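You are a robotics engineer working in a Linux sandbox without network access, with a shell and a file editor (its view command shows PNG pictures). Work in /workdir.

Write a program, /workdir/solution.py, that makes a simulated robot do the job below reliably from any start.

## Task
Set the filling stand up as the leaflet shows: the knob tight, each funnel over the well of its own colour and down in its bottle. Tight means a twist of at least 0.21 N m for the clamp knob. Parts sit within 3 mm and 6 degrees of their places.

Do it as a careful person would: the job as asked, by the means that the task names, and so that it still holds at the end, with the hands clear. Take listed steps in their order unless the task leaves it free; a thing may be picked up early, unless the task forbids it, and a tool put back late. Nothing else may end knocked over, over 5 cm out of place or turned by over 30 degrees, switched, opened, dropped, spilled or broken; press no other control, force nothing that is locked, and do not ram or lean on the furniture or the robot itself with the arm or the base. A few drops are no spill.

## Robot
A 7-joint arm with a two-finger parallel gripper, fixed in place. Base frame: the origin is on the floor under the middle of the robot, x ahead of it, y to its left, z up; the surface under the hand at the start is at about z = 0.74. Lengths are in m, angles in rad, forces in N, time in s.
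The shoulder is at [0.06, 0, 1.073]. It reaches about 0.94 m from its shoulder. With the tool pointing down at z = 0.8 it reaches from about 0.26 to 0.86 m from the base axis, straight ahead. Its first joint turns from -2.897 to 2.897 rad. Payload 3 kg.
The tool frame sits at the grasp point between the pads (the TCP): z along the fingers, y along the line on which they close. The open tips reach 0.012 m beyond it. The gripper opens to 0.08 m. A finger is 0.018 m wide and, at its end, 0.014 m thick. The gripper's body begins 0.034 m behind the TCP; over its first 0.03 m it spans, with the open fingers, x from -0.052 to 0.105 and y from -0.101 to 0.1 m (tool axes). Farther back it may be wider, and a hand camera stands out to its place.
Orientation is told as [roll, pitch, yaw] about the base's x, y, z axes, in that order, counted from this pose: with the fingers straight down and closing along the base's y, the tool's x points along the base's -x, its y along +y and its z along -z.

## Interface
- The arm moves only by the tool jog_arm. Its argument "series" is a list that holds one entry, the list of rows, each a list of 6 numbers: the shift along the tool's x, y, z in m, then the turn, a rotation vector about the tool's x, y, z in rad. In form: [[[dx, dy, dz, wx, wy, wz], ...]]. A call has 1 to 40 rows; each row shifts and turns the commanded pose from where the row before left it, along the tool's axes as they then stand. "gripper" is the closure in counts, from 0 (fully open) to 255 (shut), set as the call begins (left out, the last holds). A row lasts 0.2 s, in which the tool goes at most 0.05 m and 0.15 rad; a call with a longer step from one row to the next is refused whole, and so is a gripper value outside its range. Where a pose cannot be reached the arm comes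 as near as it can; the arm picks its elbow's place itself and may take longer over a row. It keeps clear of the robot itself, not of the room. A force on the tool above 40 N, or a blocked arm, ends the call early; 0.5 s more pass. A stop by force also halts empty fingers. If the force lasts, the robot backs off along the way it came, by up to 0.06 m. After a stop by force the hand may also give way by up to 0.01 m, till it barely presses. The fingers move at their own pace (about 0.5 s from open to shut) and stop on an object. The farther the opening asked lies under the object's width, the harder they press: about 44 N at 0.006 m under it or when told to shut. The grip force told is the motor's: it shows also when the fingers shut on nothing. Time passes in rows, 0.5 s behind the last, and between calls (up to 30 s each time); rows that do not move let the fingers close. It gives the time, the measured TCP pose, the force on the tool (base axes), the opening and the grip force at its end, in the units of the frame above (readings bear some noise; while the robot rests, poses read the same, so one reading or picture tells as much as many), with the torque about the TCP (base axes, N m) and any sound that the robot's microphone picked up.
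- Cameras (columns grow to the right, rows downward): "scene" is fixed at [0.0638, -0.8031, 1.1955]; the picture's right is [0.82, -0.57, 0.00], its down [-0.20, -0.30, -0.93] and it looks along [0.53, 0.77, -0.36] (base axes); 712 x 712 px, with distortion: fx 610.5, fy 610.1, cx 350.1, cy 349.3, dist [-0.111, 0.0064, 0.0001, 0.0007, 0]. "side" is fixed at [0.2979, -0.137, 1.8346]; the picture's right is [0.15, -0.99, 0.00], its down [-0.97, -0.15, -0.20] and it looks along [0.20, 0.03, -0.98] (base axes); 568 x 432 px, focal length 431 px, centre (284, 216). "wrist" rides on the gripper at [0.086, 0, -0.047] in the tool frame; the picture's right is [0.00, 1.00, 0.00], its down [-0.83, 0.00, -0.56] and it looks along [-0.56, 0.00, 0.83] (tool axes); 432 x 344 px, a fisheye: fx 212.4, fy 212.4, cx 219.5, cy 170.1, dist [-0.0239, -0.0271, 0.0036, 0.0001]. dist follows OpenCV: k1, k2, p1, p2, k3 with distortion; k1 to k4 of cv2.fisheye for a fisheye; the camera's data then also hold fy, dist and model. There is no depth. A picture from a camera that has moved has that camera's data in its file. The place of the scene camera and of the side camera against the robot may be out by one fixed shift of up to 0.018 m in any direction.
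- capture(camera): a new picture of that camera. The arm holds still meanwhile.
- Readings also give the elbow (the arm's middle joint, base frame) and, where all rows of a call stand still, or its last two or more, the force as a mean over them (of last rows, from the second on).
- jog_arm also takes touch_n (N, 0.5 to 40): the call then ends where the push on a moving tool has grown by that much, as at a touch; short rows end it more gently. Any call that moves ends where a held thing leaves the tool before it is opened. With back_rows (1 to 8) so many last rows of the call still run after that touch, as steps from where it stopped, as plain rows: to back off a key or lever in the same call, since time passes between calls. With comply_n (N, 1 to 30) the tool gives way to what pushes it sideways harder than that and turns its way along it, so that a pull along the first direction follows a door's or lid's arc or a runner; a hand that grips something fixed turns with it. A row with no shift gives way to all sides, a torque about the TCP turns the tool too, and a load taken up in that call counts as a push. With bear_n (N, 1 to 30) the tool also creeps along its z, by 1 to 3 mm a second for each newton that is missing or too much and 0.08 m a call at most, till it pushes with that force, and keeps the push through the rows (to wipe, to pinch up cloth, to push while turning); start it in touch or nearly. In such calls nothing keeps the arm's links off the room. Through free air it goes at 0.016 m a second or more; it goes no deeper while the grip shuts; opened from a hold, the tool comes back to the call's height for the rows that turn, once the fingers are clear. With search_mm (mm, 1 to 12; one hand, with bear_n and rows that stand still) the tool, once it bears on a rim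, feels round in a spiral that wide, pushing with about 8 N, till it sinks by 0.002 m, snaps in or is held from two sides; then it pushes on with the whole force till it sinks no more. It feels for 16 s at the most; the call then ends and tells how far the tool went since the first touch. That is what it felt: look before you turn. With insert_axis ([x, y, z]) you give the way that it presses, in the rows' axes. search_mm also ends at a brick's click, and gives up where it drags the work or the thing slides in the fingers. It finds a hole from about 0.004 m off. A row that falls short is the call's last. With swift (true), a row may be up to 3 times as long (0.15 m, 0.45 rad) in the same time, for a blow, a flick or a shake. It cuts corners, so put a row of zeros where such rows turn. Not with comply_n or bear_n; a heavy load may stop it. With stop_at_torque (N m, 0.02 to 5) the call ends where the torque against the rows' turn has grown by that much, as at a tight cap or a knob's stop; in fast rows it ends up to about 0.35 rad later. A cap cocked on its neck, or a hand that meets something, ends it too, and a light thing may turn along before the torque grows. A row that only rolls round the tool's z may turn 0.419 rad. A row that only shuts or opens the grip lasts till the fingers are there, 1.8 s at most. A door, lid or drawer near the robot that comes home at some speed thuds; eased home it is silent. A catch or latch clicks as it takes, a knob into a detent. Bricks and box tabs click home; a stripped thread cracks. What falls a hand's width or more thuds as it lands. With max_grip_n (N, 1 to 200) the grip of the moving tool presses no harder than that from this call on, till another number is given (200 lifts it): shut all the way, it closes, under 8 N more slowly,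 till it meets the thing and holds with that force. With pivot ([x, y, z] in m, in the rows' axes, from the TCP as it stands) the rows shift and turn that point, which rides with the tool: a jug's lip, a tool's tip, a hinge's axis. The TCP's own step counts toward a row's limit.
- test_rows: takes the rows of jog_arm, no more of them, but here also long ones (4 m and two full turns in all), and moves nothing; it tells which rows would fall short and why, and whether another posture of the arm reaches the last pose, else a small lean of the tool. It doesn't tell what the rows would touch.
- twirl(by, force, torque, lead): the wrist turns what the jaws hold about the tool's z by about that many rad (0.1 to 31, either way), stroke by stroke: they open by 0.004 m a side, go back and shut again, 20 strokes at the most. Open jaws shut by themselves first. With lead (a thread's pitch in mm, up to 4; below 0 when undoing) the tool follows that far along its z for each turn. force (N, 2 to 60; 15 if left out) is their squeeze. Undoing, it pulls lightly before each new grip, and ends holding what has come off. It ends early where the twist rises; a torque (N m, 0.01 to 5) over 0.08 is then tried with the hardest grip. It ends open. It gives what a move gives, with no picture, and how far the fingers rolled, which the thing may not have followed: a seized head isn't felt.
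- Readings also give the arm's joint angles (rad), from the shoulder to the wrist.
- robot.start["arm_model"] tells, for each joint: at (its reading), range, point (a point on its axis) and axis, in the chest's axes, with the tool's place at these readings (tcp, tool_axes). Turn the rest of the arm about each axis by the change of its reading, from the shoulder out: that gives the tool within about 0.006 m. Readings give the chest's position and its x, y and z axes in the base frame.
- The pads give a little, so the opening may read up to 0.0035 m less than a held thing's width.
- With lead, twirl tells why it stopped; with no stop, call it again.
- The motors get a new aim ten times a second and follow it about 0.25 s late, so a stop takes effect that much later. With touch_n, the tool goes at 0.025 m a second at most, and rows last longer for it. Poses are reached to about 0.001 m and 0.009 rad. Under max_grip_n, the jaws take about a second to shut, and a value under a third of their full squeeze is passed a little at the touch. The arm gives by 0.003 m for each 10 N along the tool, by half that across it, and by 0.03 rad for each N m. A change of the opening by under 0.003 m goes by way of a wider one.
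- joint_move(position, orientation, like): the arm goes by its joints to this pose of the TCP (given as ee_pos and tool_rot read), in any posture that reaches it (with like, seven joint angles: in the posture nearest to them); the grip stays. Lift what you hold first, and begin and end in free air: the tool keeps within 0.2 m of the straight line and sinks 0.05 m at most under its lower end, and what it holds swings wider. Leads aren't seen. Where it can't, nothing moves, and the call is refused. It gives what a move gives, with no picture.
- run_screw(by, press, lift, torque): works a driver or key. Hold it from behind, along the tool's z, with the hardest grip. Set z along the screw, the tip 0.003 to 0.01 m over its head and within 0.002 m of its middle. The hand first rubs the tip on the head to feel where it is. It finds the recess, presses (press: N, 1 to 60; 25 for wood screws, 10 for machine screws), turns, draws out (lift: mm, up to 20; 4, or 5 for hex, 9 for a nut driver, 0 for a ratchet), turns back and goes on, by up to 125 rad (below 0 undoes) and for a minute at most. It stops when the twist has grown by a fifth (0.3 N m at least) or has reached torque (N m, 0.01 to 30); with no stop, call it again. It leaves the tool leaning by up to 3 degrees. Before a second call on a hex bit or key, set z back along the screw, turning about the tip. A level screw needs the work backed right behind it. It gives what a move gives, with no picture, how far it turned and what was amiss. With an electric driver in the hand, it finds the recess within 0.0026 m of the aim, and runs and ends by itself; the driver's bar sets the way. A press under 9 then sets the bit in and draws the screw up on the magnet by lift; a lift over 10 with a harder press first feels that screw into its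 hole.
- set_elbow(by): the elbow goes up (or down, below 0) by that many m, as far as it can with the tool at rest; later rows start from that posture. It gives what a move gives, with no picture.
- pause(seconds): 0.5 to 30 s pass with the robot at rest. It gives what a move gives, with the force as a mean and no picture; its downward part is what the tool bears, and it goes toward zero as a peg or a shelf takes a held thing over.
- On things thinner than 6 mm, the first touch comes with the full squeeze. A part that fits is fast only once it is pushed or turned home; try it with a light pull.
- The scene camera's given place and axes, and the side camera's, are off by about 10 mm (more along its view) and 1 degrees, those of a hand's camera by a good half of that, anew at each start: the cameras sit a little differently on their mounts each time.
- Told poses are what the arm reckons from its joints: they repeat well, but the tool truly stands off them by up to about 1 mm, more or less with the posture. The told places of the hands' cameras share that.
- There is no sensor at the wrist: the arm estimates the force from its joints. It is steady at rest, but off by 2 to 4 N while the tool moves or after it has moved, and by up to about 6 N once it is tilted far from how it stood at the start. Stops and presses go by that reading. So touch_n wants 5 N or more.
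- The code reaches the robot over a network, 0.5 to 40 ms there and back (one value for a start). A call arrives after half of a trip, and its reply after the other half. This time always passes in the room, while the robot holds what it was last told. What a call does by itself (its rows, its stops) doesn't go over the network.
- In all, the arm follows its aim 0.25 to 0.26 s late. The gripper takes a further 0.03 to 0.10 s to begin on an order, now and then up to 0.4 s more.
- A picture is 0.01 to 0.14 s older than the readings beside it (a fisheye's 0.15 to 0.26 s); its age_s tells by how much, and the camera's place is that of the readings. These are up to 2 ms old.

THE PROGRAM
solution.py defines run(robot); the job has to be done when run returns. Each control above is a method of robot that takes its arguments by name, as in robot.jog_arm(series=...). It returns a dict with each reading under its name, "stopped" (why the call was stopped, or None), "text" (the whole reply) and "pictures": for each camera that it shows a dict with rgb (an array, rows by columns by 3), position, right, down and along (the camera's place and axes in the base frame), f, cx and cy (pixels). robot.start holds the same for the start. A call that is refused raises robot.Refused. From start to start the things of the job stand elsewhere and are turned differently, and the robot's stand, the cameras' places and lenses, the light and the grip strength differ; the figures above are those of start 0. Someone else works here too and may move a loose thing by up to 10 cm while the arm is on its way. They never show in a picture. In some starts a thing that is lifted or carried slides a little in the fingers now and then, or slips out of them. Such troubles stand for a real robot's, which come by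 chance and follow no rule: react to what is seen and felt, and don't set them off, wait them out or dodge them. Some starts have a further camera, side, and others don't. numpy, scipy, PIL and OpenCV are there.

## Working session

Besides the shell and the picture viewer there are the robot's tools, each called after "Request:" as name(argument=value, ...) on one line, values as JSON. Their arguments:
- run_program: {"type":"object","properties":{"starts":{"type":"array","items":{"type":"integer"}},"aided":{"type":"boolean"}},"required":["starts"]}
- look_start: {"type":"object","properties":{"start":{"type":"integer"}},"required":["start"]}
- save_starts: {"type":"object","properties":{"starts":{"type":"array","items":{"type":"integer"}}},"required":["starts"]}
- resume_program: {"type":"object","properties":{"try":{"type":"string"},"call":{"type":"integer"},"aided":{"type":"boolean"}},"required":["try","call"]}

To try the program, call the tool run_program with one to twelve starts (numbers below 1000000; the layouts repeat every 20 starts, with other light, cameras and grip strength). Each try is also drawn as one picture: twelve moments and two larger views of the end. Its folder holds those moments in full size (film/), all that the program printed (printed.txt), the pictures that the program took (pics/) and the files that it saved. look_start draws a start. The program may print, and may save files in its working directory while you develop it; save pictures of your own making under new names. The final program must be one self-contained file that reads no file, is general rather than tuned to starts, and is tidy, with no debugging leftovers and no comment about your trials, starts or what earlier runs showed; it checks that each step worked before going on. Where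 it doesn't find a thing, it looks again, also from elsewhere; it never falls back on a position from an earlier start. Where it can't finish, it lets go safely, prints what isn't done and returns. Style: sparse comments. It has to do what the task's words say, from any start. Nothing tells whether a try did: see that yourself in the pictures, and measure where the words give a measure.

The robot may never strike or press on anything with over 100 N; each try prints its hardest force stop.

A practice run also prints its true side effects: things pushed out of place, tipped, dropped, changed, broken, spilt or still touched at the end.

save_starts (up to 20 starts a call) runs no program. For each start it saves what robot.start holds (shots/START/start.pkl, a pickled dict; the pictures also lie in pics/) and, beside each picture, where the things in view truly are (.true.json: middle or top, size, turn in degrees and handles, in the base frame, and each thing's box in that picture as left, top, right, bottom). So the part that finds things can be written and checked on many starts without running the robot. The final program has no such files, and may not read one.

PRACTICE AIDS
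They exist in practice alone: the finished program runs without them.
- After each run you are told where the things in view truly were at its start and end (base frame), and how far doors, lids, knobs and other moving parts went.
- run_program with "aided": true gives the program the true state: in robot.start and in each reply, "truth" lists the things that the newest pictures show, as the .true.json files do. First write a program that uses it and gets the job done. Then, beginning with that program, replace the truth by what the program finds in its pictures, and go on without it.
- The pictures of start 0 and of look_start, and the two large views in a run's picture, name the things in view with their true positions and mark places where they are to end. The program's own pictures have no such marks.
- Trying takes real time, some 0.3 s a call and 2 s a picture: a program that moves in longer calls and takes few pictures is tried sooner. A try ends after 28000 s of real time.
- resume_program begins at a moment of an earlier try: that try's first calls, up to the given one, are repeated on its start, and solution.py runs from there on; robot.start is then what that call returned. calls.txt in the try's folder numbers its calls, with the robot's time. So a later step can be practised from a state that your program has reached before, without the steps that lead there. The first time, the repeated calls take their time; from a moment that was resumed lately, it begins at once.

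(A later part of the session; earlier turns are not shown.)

View /workdir/v/m0.png

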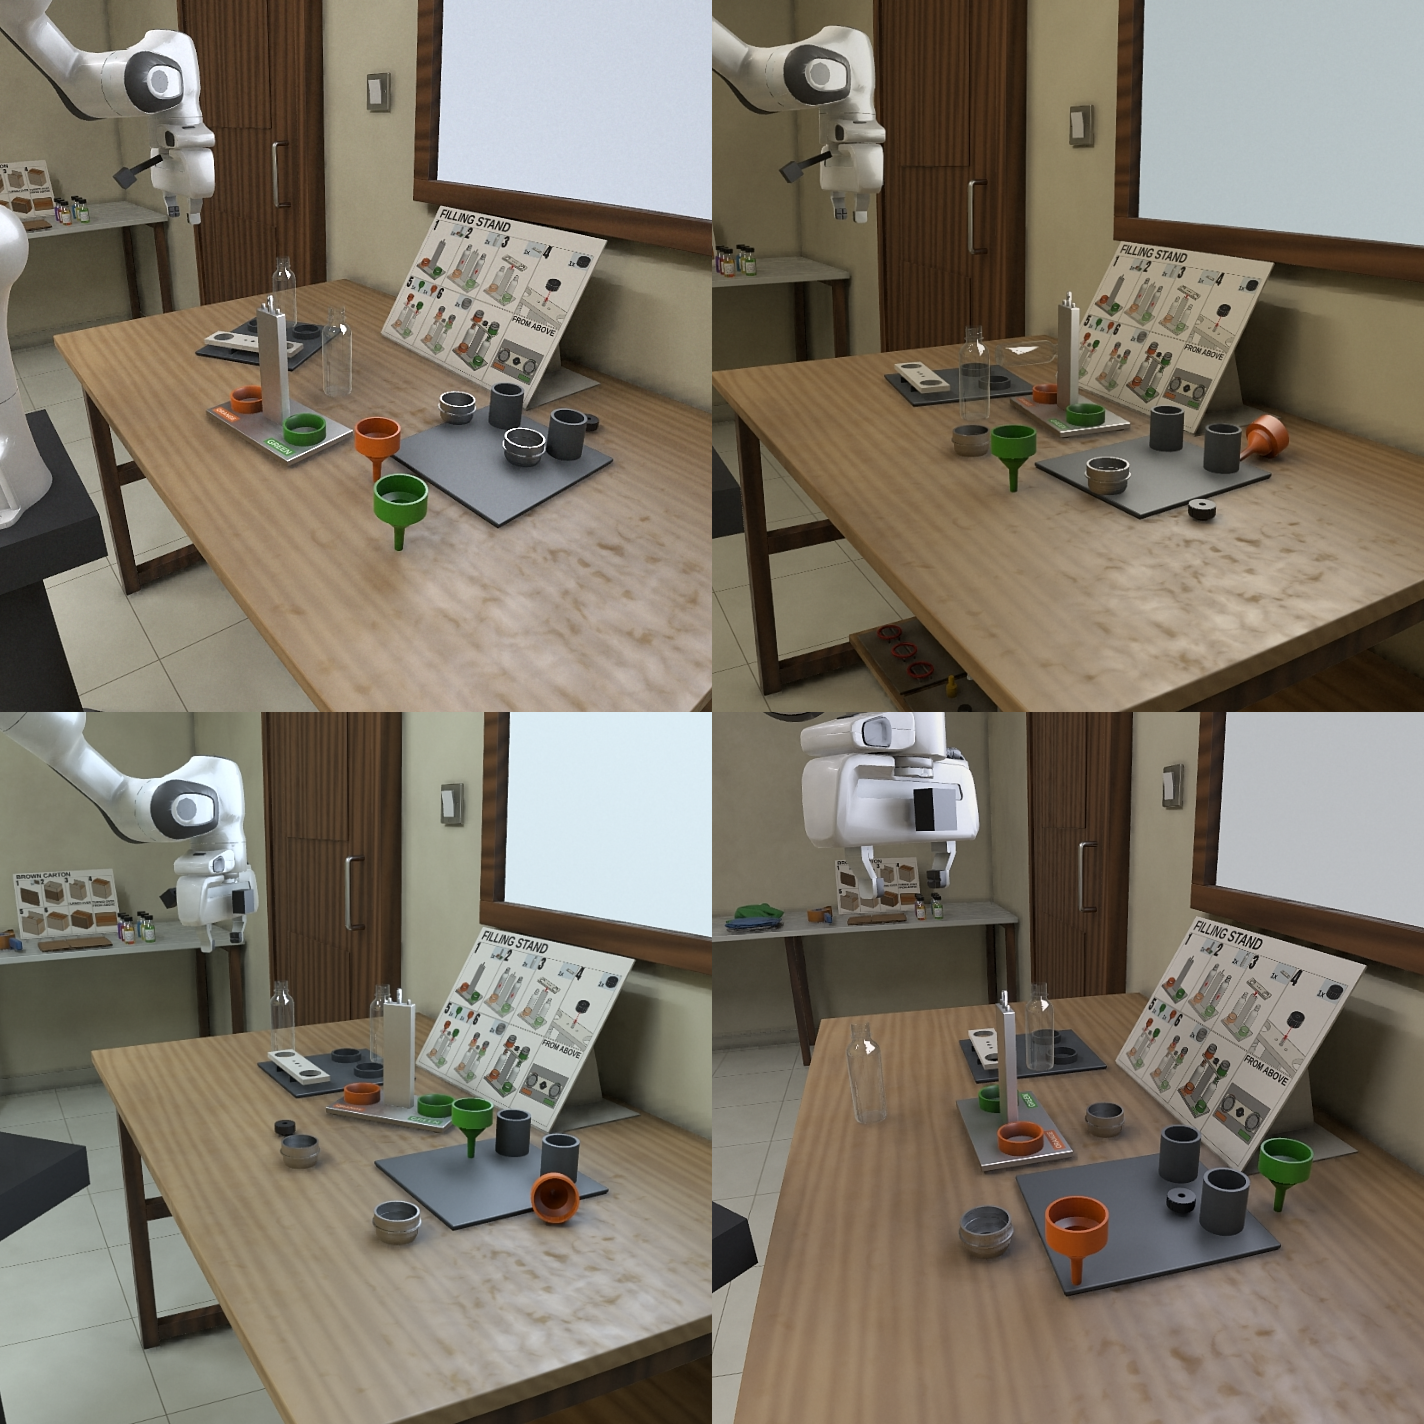

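View /workdir/v/m1.png

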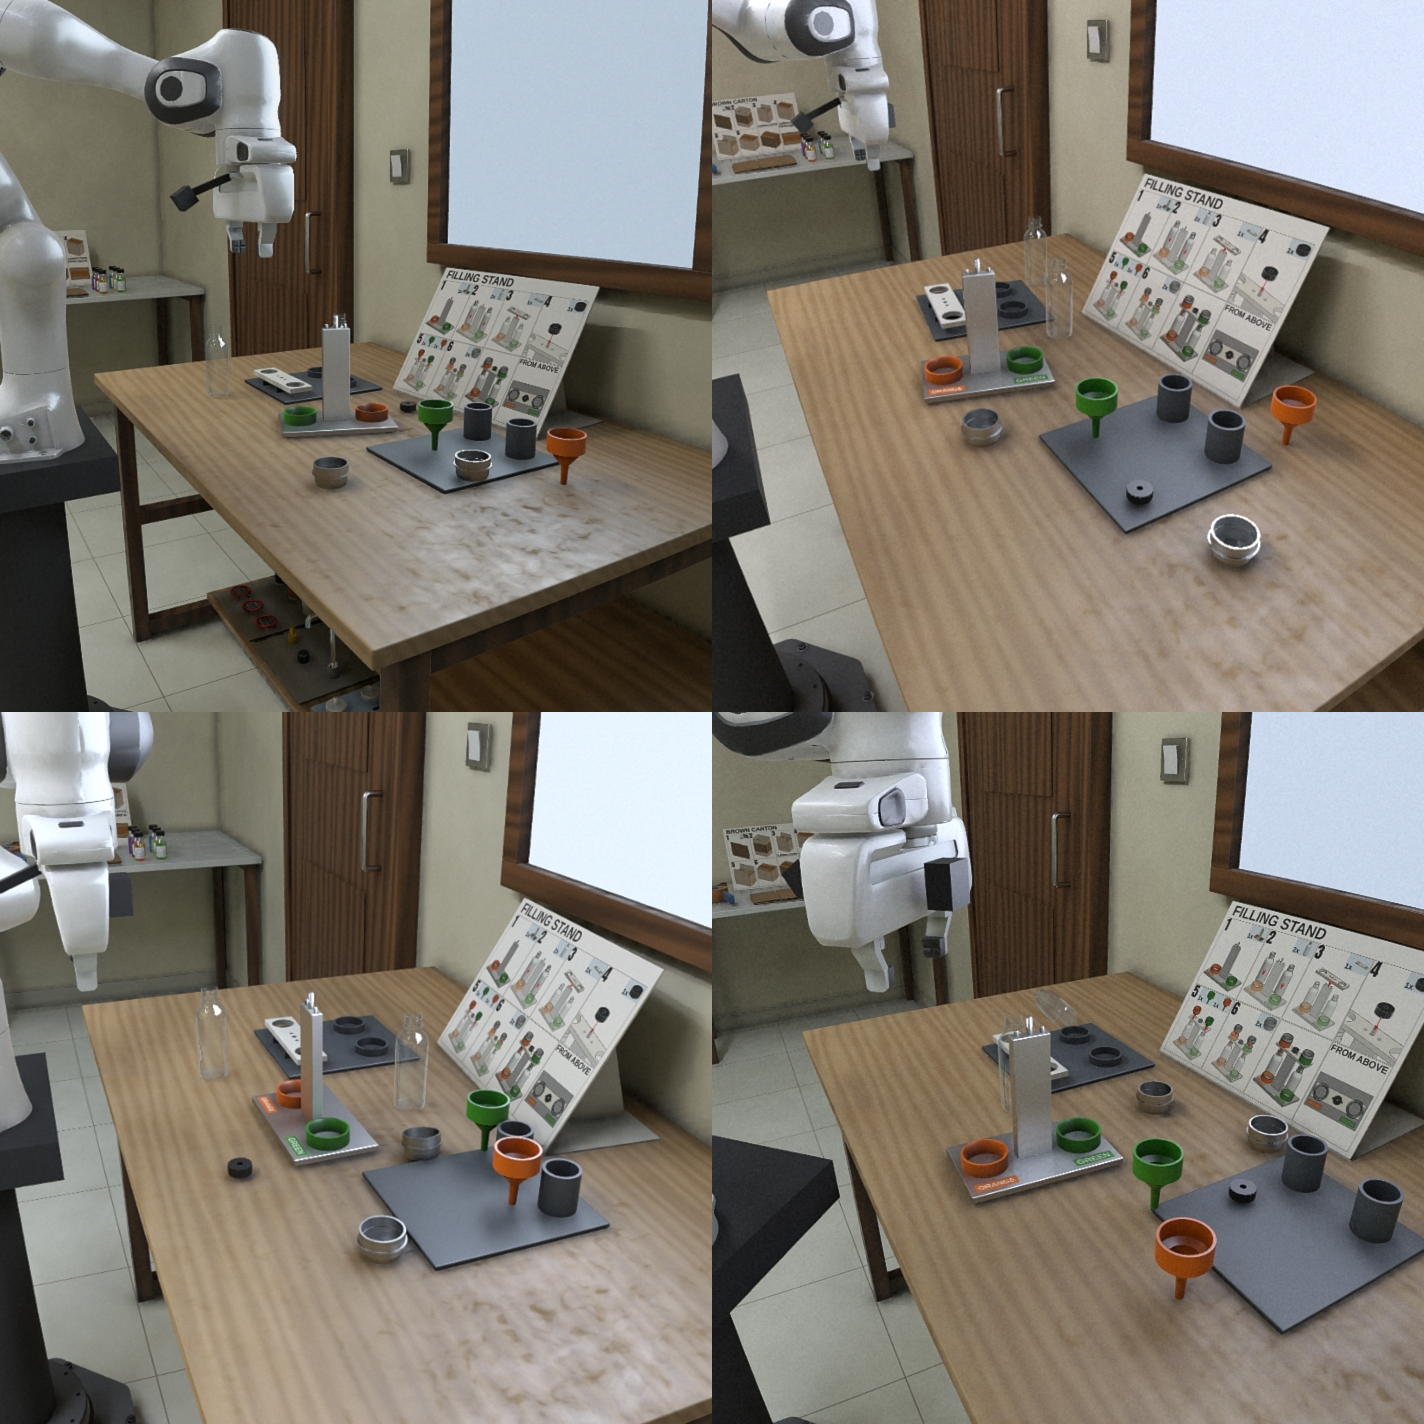

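View /workdir/v/m2.png

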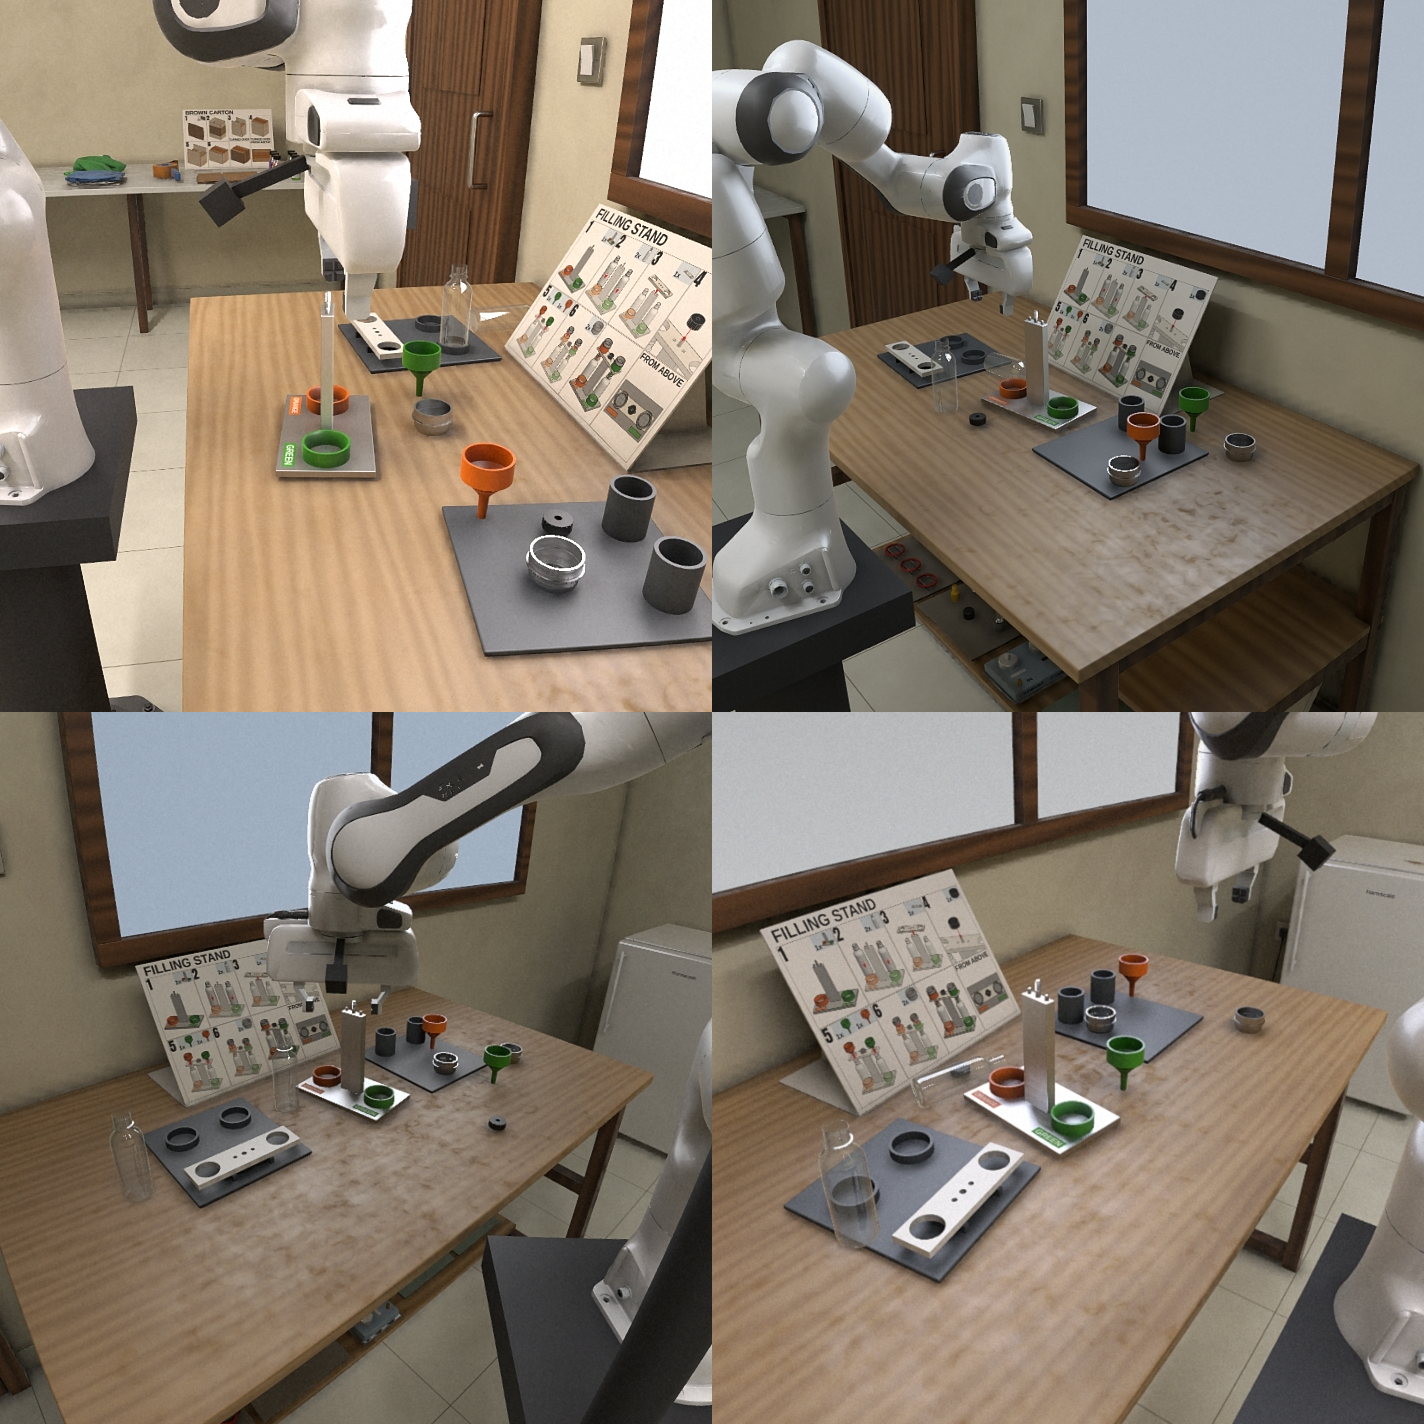

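View /workdir/v/m3.png

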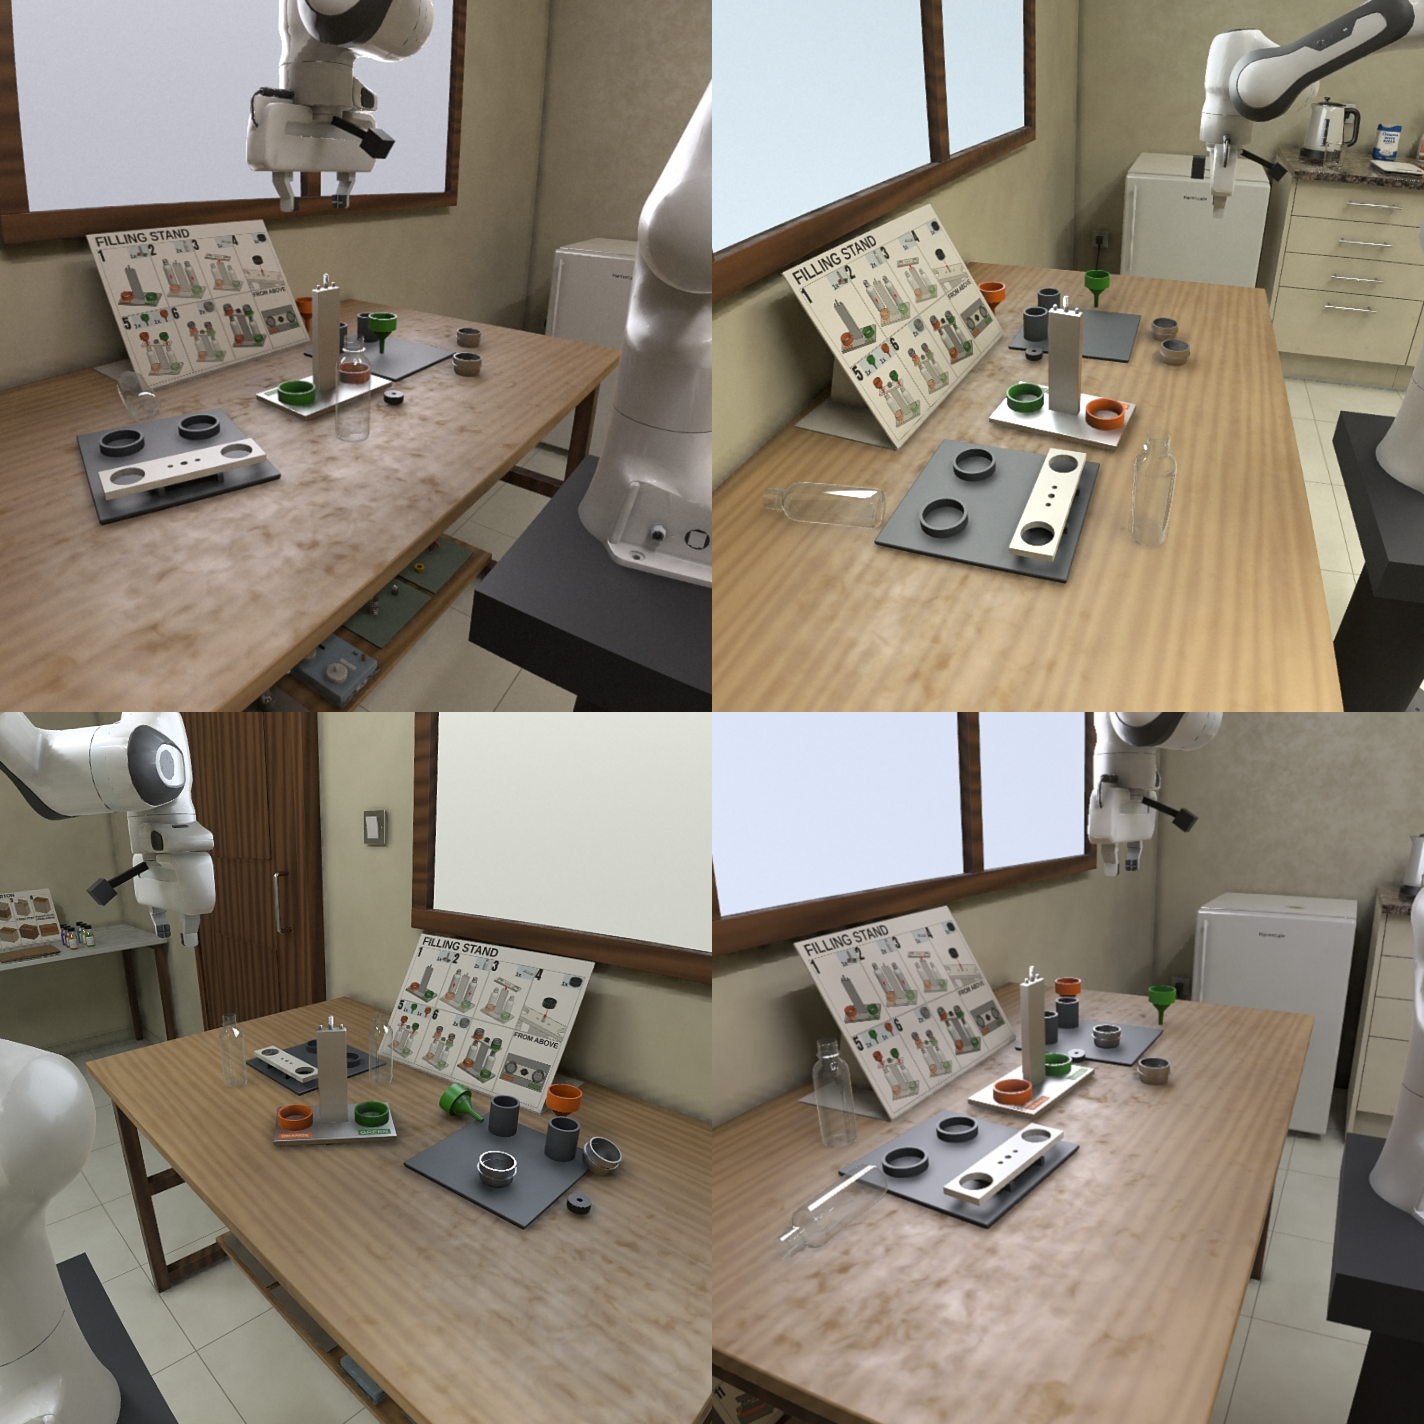

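View /workdir/v/m4.png

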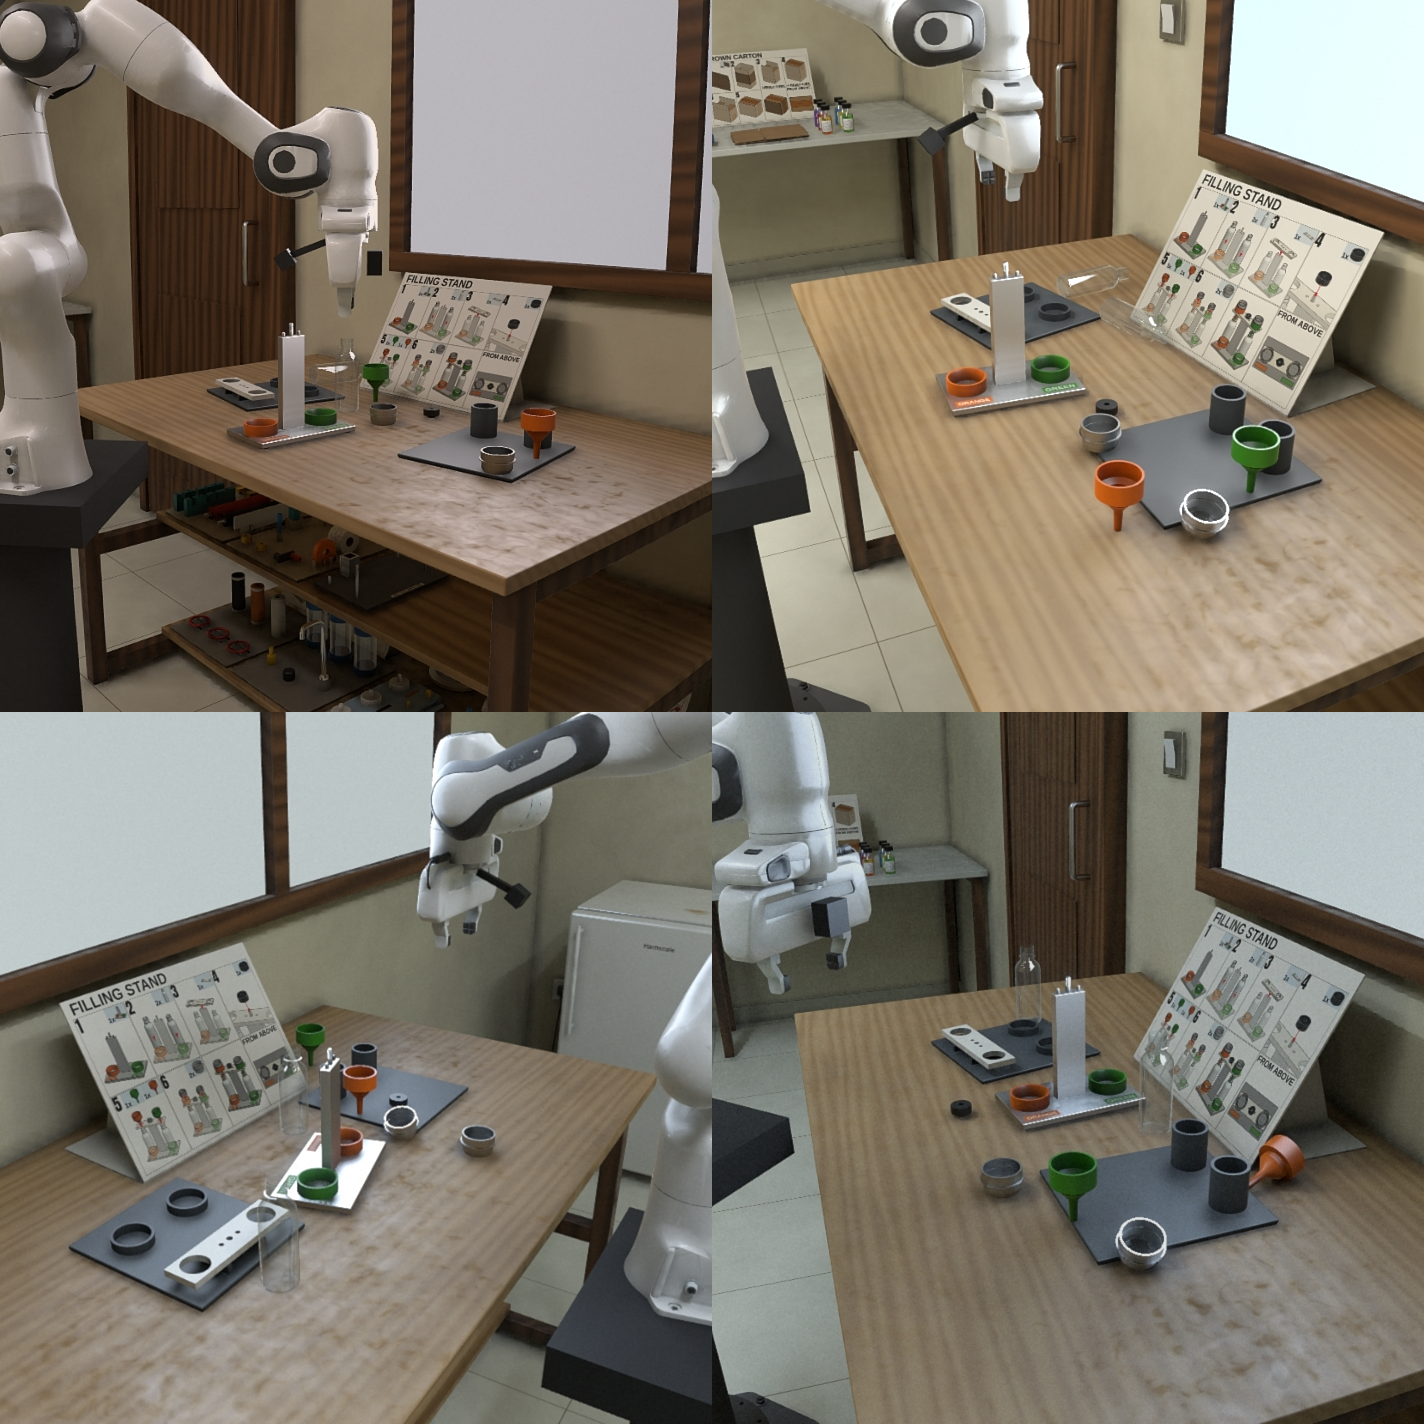

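Request:
look_start(start=17)

```text
t: 0.0
ee_pos: [0.4829, -0.0463, 1.0788]
tool_rot: [0.0, 0.0, 0.0]
wrist_force: [0.0, 0.0, 0.0]
torque: [0.0, 0.0, 0.0]
gripper_width: 0.0799
finger_force: 0.1
joint angles: [-0.089, -0.375, -0.019, 2.447, -0.007, 1.072, -0.103]
elbow: [0.0212, 0.0021, 1.397]
chest position: [0.0, -0.0001, 1.073]
chest axes: [[1.0, 0.0004, 0.0], [-0.0004, 1.0, 0.0], [0.0, 0.0, 1.0]]
pictures: runs/002_start17/pics/000_scene.png, runs/002_start17/pics/000_wrist.png, runs/002_start17/pics/000_side.png
```

```bash
cd /workdir; cat > solution.py <<'EOF'
import numpy as np, pickle, time, os, sys
from scipy.spatial.transform import Rotation as Rot
R0=np.diag([-1.,1,-1])
def pose(r): return np.array(r['ee_pos']), Rot.from_euler('xyz',r['tool_rot']).as_matrix()@R0
class A:
    def __init__(s,robot): s.robot=robot; s.r=robot.start; s.log=[]
    def go(s,p,R,**kw):
        p0,Ra=pose(s.r); p=np.array(p,float)
        w=Rot.from_matrix(Ra.T@R).as_rotvec()
        n=int(max(1,np.ceil(np.linalg.norm(p-p0)/0.04),np.ceil(np.linalg.norm(w)/0.13)))
        rows=[]
        for i in range(n):
            Ri=Ra@Rot.from_rotvec(w*i/n).as_matrix()
            rows.append(list(Ri.T@(p-p0)/n)+list(w/n))
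        t=time.time()
        s.r=s.robot.jog_arm(series=[[list(map(float,r)) for r in rows]],**kw)
        print('jog',n,round(time.time()-t,2),list(s.r.get('pictures',{})),s.r['text'].replace('\n',' | '))
        print('  want',p.round(4),'err',(pose(s.r)[0]-p).round(4),Rot.from_matrix(R@pose(s.r)[1].T).as_rotvec().round(4))
    def cap(s,c='wrist'):
        t=time.time(); r=s.robot.capture(camera=c); print('cap',round(time.time()-t,2),[k for k in r]); s.log.append(r); return r
def down(yaw,pitch=0): return Rot.from_euler('z',yaw).as_matrix()@Rot.from_euler('y',pitch).as_matrix()@R0
def run(robot):
    print(os.getcwd(), os.cpu_count(), sys.version, dir(robot))
    a=A(robot)
    print(robot.start.keys())
    T=robot.start['truth']; print(T)
    r=a.cap(); print(r['text'])
    print(robot.test_rows(series=[[[-0.6,0,0,0,0,0]]]))
    print(robot.test_rows(series=[[[-0.1,0,0,0,0,0]]]))
    a.go([0.5,0.2,1.1],down(0,0.3)); a.cap()
    a.go([0.56,0.225,0.9],down(0.55,0.0)); a.cap()
    a.go([0.56,0.225,0.83],down(0.55,0.0)); a.cap()
    a.go([0.6,0.28,0.92],down(0.55,-0.3)); a.cap()
    a.go([0.5,0.1,1.05],down(0,0)); a.cap()
    a.go([0.453,-0.059,1.05],down(0.14,0)); a.cap()
    a.go([0.453,-0.059,0.98],down(0.14,0)); a.cap()
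    a.go([0.5,-0.059,1.05],down(0.14,0.6)); a.cap()
    a.go([0.5,-0.3,1.05],down(0,0)); a.cap()
    a.go([0.487,-0.265,0.86],down(0,0)); a.cap()
    a.go([0.44,-0.32,0.87],down(0,-0.3)); a.cap()
    a.go([0.675,-0.351,0.86],down(0,0)); a.cap()
    a.go([0.80,-0.347,0.85],down(-0.3,-0.3)); a.cap()
    a.go([0.7,-0.2,1.05],down(0,-0.3)); a.cap()
    a.go([0.75,0,1.0],down(0,-0.4)); a.cap()
    a.cap('scene')
    pickle.dump(a.log,open('log.pkl','wb'))
EOF
```

```text
(no output)
```

Request:
run_program(starts=[0], aided=true)

```text
start 0: the program ran to its end; ended at 23 s after 34 calls; force stops 0; side effects: none; picture: runs/003_start0/film.png
truly, at the start (base frame, m): filling stand middle [0.453, -0.059, 0.845], turned -82.0 degrees; funnel bridge middle [0.56, 0.225, 0.765], turned -58.0 degrees; open bottle middle [0.691, 0.324, 0.825], turned 180.0 degrees; filling funnel middle [0.487, -0.265, 0.78], turned -7.0 degrees; strainer cup middle [0.686, -0.211, 0.764], turned -169.0 degrees; open bottle middle [0.599, -0.011, 0.817], turned -26.0 degrees; filling funnel middle [0.425, -0.385, 0.78], turned -104.0 degrees; strainer cup middle [0.675, -0.351, 0.764], turned 74.0 degrees; clamp knob middle [0.833, -0.347, 0.749], turned 130.0 degrees; parts board middle [0.624, 0.265, 0.751], turned -58.0 degrees
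truly, at the end (base frame, m): filling stand middle [0.453, -0.059, 0.845], turned -82.0 degrees; funnel bridge middle [0.56, 0.225, 0.765], turned -58.0 degrees; open bottle middle [0.691, 0.324, 0.825], turned 180.0 degrees; filling funnel middle [0.487, -0.265, 0.78], turned -7.0 degrees; strainer cup middle [0.686, -0.211, 0.764], turned -169.0 degrees; open bottle middle [0.599, -0.011, 0.817], turned -26.0 degrees; filling funnel middle [0.425, -0.385, 0.78], turned -104.0 degrees; strainer cup middle [0.675, -0.351, 0.764], turned 74.0 degrees; clamp knob middle [0.833, -0.347, 0.749], turned 130.0 degrees; leaflet middle [0.915, -0.05, 0.873], turned -94.0 degrees; parts board middle [0.624, 0.265, 0.751], turned -58.0 degrees; parts board middle [0.658, -0.32, 0.772], turned -90.0 degrees
 | ee_pos: [0.6756, -0.3501, 0.859] | tool_rot: [-0.002, 0.011, -0.002] | wrist_force: [0.5, 0.0, -0.5] | torque: [-0.08, 0.08, -0.14] | gripper_width: 0.0801 | finger_force: 0.1 | joint angles: [-0.159, 0.803, -0.45, 1.511, 0.394, 0.927, -0.73] | elbow: [0.3299, -0.0789, 1.239] | joints allow a turn about the tool's z of: [2.967, -3.491] | chest position: [0.0003, 0.0001, 1.073] | chest axes: [[1.0, 0.0001, 0.0], [-0.0001, 1.0, 0.0], [0.0, 0.0, 1.0]]
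  want [ 0.675 -0.351  0.86 ] err [ 0.0006  0.0009 -0.001 ] [ 0.002 -0.011  0.002]
cap 1.27 ['stopped', 'text', 'taken', 'truth', 'pictures']
jog 4 1.01 [] t: 18.8 | ee_pos: [0.7999, -0.3467, 0.8515] | tool_rot: [0.003, -0.305, -0.297] | wrist_force: [0.5, 0.6, -0.5] | torque: [0.04, 0.19, 0.05] | gripper_width: 0.0801 | finger_force: 0.1 | joint angles: [-0.188, 1.042, -0.387, 1.166, 0.545, 0.721, -0.414] | elbow: [0.3602, -0.0889, 1.1658] | joints allow a turn about the tool's z of: [2.618, -3.665] | chest position: [0.0003, 0.0001, 1.073] | chest axes: [[1.0, 0.0001, 0.0], [-0.0001, 1.0, 0.0], [0.0, 0.0, 1.0]]
  want [ 0.8   -0.347  0.85 ] err [-0.0001  0.0003  0.0015] [-0.0013  0.0056 -0.0039]
cap 2.06 ['stopped', 'text', 'taken', 'truth', 'pictures']
jog 7 1.34 [] t: 20.9 | ee_pos: [0.6987, -0.2001, 1.0487] | tool_rot: [-0.002, -0.307, -0.001] | wrist_force: [-0.3, -0.6, 0.1] | torque: [0.09, 0.13, 0.07] | gripper_width: 0.0801 | finger_force: 0.0 | joint angles: [0.134, 0.279, -0.487, 1.883, 0.332, 0.74, -0.529] | elbow: [0.2209, -0.017, 1.3569] | joints allow a turn about the tool's z of: [2.967, -3.142] | chest position: [0.0002, 0.0001, 1.073] | chest axes: [[1.0, 0.0, 0.0], [0.0, 1.0, 0.0], [0.0, 0.0, 1.0]]
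  want [ 0.7  -0.2   1.05] err [-0.0013 -0.0001 -0.0013] [0.0019 0.007  0.0016]
cap 1.35 ['stopped', 'text', 'taken', 'truth', 'pictures']
jog 6 1.0 [] t: 22.6 | ee_pos: [0.7496, 0.0011, 1.0008] | tool_rot: [-0.002, -0.398, 0.004] | wrist_force: [0.6, -0.7, 0.0] | torque: [0.08, 0.15, 0.15] | gripper_width: 0.0801 | finger_force: 0.1 | joint angles: [0.37, 0.365, -0.384, 1.932, 0.26, 0.483, -0.173] | elbow: [0.2431, 0.0381, 1.3409] | joints allow a turn about the tool's z of: [2.618, -4.189] | chest position: [0.0003, 0.0, 1.073] | chest axes: [[1.0, 0.0, 0.0], [0.0, 1.0, 0.0001], [0.0, -0.0001, 1.0]]
  want [0.75 0.   1.  ] err [-0.0004  0.0011  0.0008] [ 0.0018 -0.002  -0.0032]
cap 1.17 ['stopped', 'text', 'taken', 'truth', 'pictures']
cap 2.37 ['stopped', 'text', 'taken', 'truth', 'pictures']
```

```bash
cd /workdir; ls runs/003_start0 runs/003_start0/pics; head -c 6500 runs/003_start0/printed.txt | cut -c1-900; cat runs/003_start0/calls.txt | head -10; python3 -c "
from PIL import Image
import glob
fs=sorted(glob.glob('runs/003_start0/pics/*wrist.png'))
print(len(fs))
M=Image.new('RGB',(432*4,344*4))
for j,f in enumerate(fs[-16:]): M.paste(Image.open(f),((j%4)*432,(j//4)*344))
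M.save('v/a.png')
"
```

```text
runs/003_start0:
calls.txt
film
film.png
log.pkl
pics
printed.txt
solution.py

runs/003_start0/pics:
000_scene.json
000_scene.png
000_side.json
000_side.png
000_wrist.json
000_wrist.png
001_wrist.json
001_wrist.png
005_wrist.json
005_wrist.png
007_wrist.json
007_wrist.png
009_wrist.json
009_wrist.png
011_wrist.json
011_wrist.png
014_wrist.json
014_wrist.png
016_wrist.json
016_wrist.png
018_wrist.json
018_wrist.png
020_wrist.json
020_wrist.png
023_wrist.json
023_wrist.png
025_wrist.json
025_wrist.png
027_wrist.json
027_wrist.png
029_wrist.json
029_wrist.png
032_wrist.json
032_wrist.png
034_wrist.json
034_wrist.png
036_wrist.json
036_wrist.png
037_scene.json
037_scene.png
/workdir/runs/003_start0 2 3.13.15 (main, Aug  5 2026, 12:25:43) [GCC 15.3.0] ['Refused', '__class__', '__delattr__', '__dict__', '__dir__', '__doc__', '__eq__', '__firstlineno__', '__format__', '__ge__', '__getattr__', '__getattribute__', '__getstate__', '__gt__', '__hash__', '__init__', '__init_subclass__', '__le__', '__lt__', '__module__', '__ne__', '__new__', '__reduce__', '__reduce_ex__', '__repr__', '__setattr__', '__sizeof__', '__static_attributes__', '__str__', '__subclasshook__', '__weakref__', '_answer', '_n', 'start']
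dict_keys(['stopped', 'text', 't', 'ee_pos', 'tool_rot', 'wrist_force', 'torque', 'gripper_width', 'finger_force', 'joint angles', 'elbow', 'chest position', 'chest axes', 'truth', 'pictures', 'arm_model'])
[{'name': 'filling stand', 'centre': [0.453, -0.059, 0.845], 'size': [0.21, 0.124, 0.211], 'yaw': -82.0, 'tilt': 0, 'foot_top_z': [0.74, 0.951]}, {'name': 'funnel bridge', 'centre': [0.56, 0.225, 0.765], 'size': [0.196, 0.052, 0.01], 'yaw': -58.0, 'tilt': 0, 'foot_top_z': [0.76, 0.77]}, {'name': 'open bottle', 'centre': [0.691, 0.324, 0.825], 'size': [0.05, 0.048, 0.154], 'yaw': 180.0, 'tilt': 0, 'foot_top_z': [0.748, 0.902]}, {'name': 'filling funnel', 'centre': [0.487, -0.265, 0.78], 'size': [0.055, 0.058, 0.08], 'yaw': -7.0, 'tilt': 0, 'foot_top_z': [0.74, 0.82]}, {'name': 'strainer cup', 'centre': [0.686, -0.211, 0.764], 'size': [0.056, 0.056, 0.033], 'yaw': -169.0, 'tilt': 0, 'foot_top_z': [0.748, 0.781]}, {'name': 'open bottle', 'centre': [0.599, -0.011, 0.817], 'size': [0.05, 0.048, 0.154], 'yaw': -26.0, 'tilt': 0, 'foot_top_z': [0.74, 0.894]}, {'name': 'filling funnel', 'centre':
cap 1.61 ['stopped', 'text', 'taken', 'truth', 'pictures']
taken
{'stopped': None, 'text': 'would fall short: row 1 (row 1: the arm is stretched; short by 0.219 m and 0.0 rad; no clear posture reaches the last pose from here)', 'would fall short': 'row 1 (row 1: the arm is stretched; short by 0.219 m and 0.0 rad; no clear posture reaches the last pose from here)', 'truth': [{'name': 'filling stand', 'centre': [0.453, -0.059, 0.845], 'size': [0.21, 0.124, 0.211], 'yaw': -82.0, 'tilt': 0, 'foot_top_z': [0.74, 0.951]}, {'name': 'funnel bridge', 'centre': [0.56, 0.225, 0.765], 'size': [0.196, 0.052, 0.01], 'yaw': -58.0, 'tilt': 0, 'foot_top_z': [0.76, 0.77]}, {'name': 'open bottle', 'centre':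 [0.691, 0.324, 0.825], 'size': [0.05, 0.048, 0.154], 'yaw': 180.0, 'tilt': 0, 'foot_top_z': [0.748, 0.902]}, {'name': 'filling funnel', 'centre': [0.487, -0.265, 0.78], 'size': [0.055, 0.058, 0.08], 'yaw': -7.0, 'tilt': 0, 'foot_top_z': [0.74, 0.82]}, {'name': 'strai
{'stopped': None, 'text': 'every row is in reach', 'every row is in reach': '', 'truth': [{'name': 'filling stand', 'centre': [0.453, -0.059, 0.845], 'size': [0.21, 0.124, 0.211], 'yaw': -82.0, 'tilt': 0, 'foot_top_z': [0.74, 0.951]}, {'name': 'funnel bridge', 'centre': [0.56, 0.225, 0.765], 'size': [0.196, 0.052, 0.01], 'yaw': -58.0, 'tilt': 0, 'foot_top_z': [0.76, 0.77]}, {'name': 'open bottle', 'centre': [0.691, 0.324, 0.825], 'size': [0.05, 0.048, 0.154], 'yaw': 180.0, 'tilt': 0, 'foot_top_z': [0.748, 0.902]}, {'name': 'filling funnel', 'centre': [0.487, -0.265, 0.78], 'size': [0.055, 0.058, 0.08], 'yaw': -7.0, 'tilt': 0, 'foot_top_z': [0.74, 0.82]}, {'name': 'strainer cup', 'centre': [0.686, -0.211, 0.764], 'size': [0.056, 0.056, 0.033], 'yaw': -169.0, 'tilt': 0, 'foot_top_z': [0.748, 0.781]}, {'name': 'open bottle', 'centre': [0.599, -0.011, 0.817], 'size': [0.05, 0.048, 0.154], 'y
jog 3 0.65 [] t: 1.2 | ee_pos: [0.4998, 0.2002, 1.1001] | tool_rot: [0.0, 0.3, 0.0] | wrist_force: [-1.5, 1.1, 0.4] | torque: [-0.17, -0.06, -0.11] | gripper_width: 0.0801 | finger_force: 0.1 | joint angles: [0.447, -0.044, -0.065, 2.005, 0.108, 1.461, 0.356] | elbow: [0.1239, 0.025, 1.392] | joints allow a turn about the tool's z of: [1.571, -4.014] | chest position: [0.0003, 0.0001, 1.073] | chest axes: [[1.0, 0.0, 0.0], [0.0, 1.0, 0.0], [0.0, 0.0, 1.0]]
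  want [0.5 0.2 1.1] err [-0.0002  0.0002  0.0001] [0. 0. 0.]
cap 1.49 ['stopped', 'text', 'taken', 'truth', 'pictures']
jog 6 1.19 [] t: 2.9 | ee_pos: [0.5596, 0.2245, 0.8998] | tool_rot: [0.0, 0.004, 0.551] | wrist_force: [1.3, -0.3, 0.6] | torque: [0.11, 0.2, 0.03] | gripper_width: 0.0801 | finger_force: 0.1 | joint angles: [0.44, 0.251, -0.017, 2.224, 0.005, 0.67, -0.133] | elbow: [0.2042, 0.0661, 1.3577] | joints allow a turn about the tool's z of: [2.269, -3.665] | chest position
1 0.1 s capture
2 0.1 s test_rows
3 0.1 s test_rows
4 1.2 s jog_arm
5 1.2 s capture
6 2.9 s jog_arm
7 2.9 s capture
8 3.9 s jog_arm
9 3.9 s capture
10 5.0 s jog_arm
17
```

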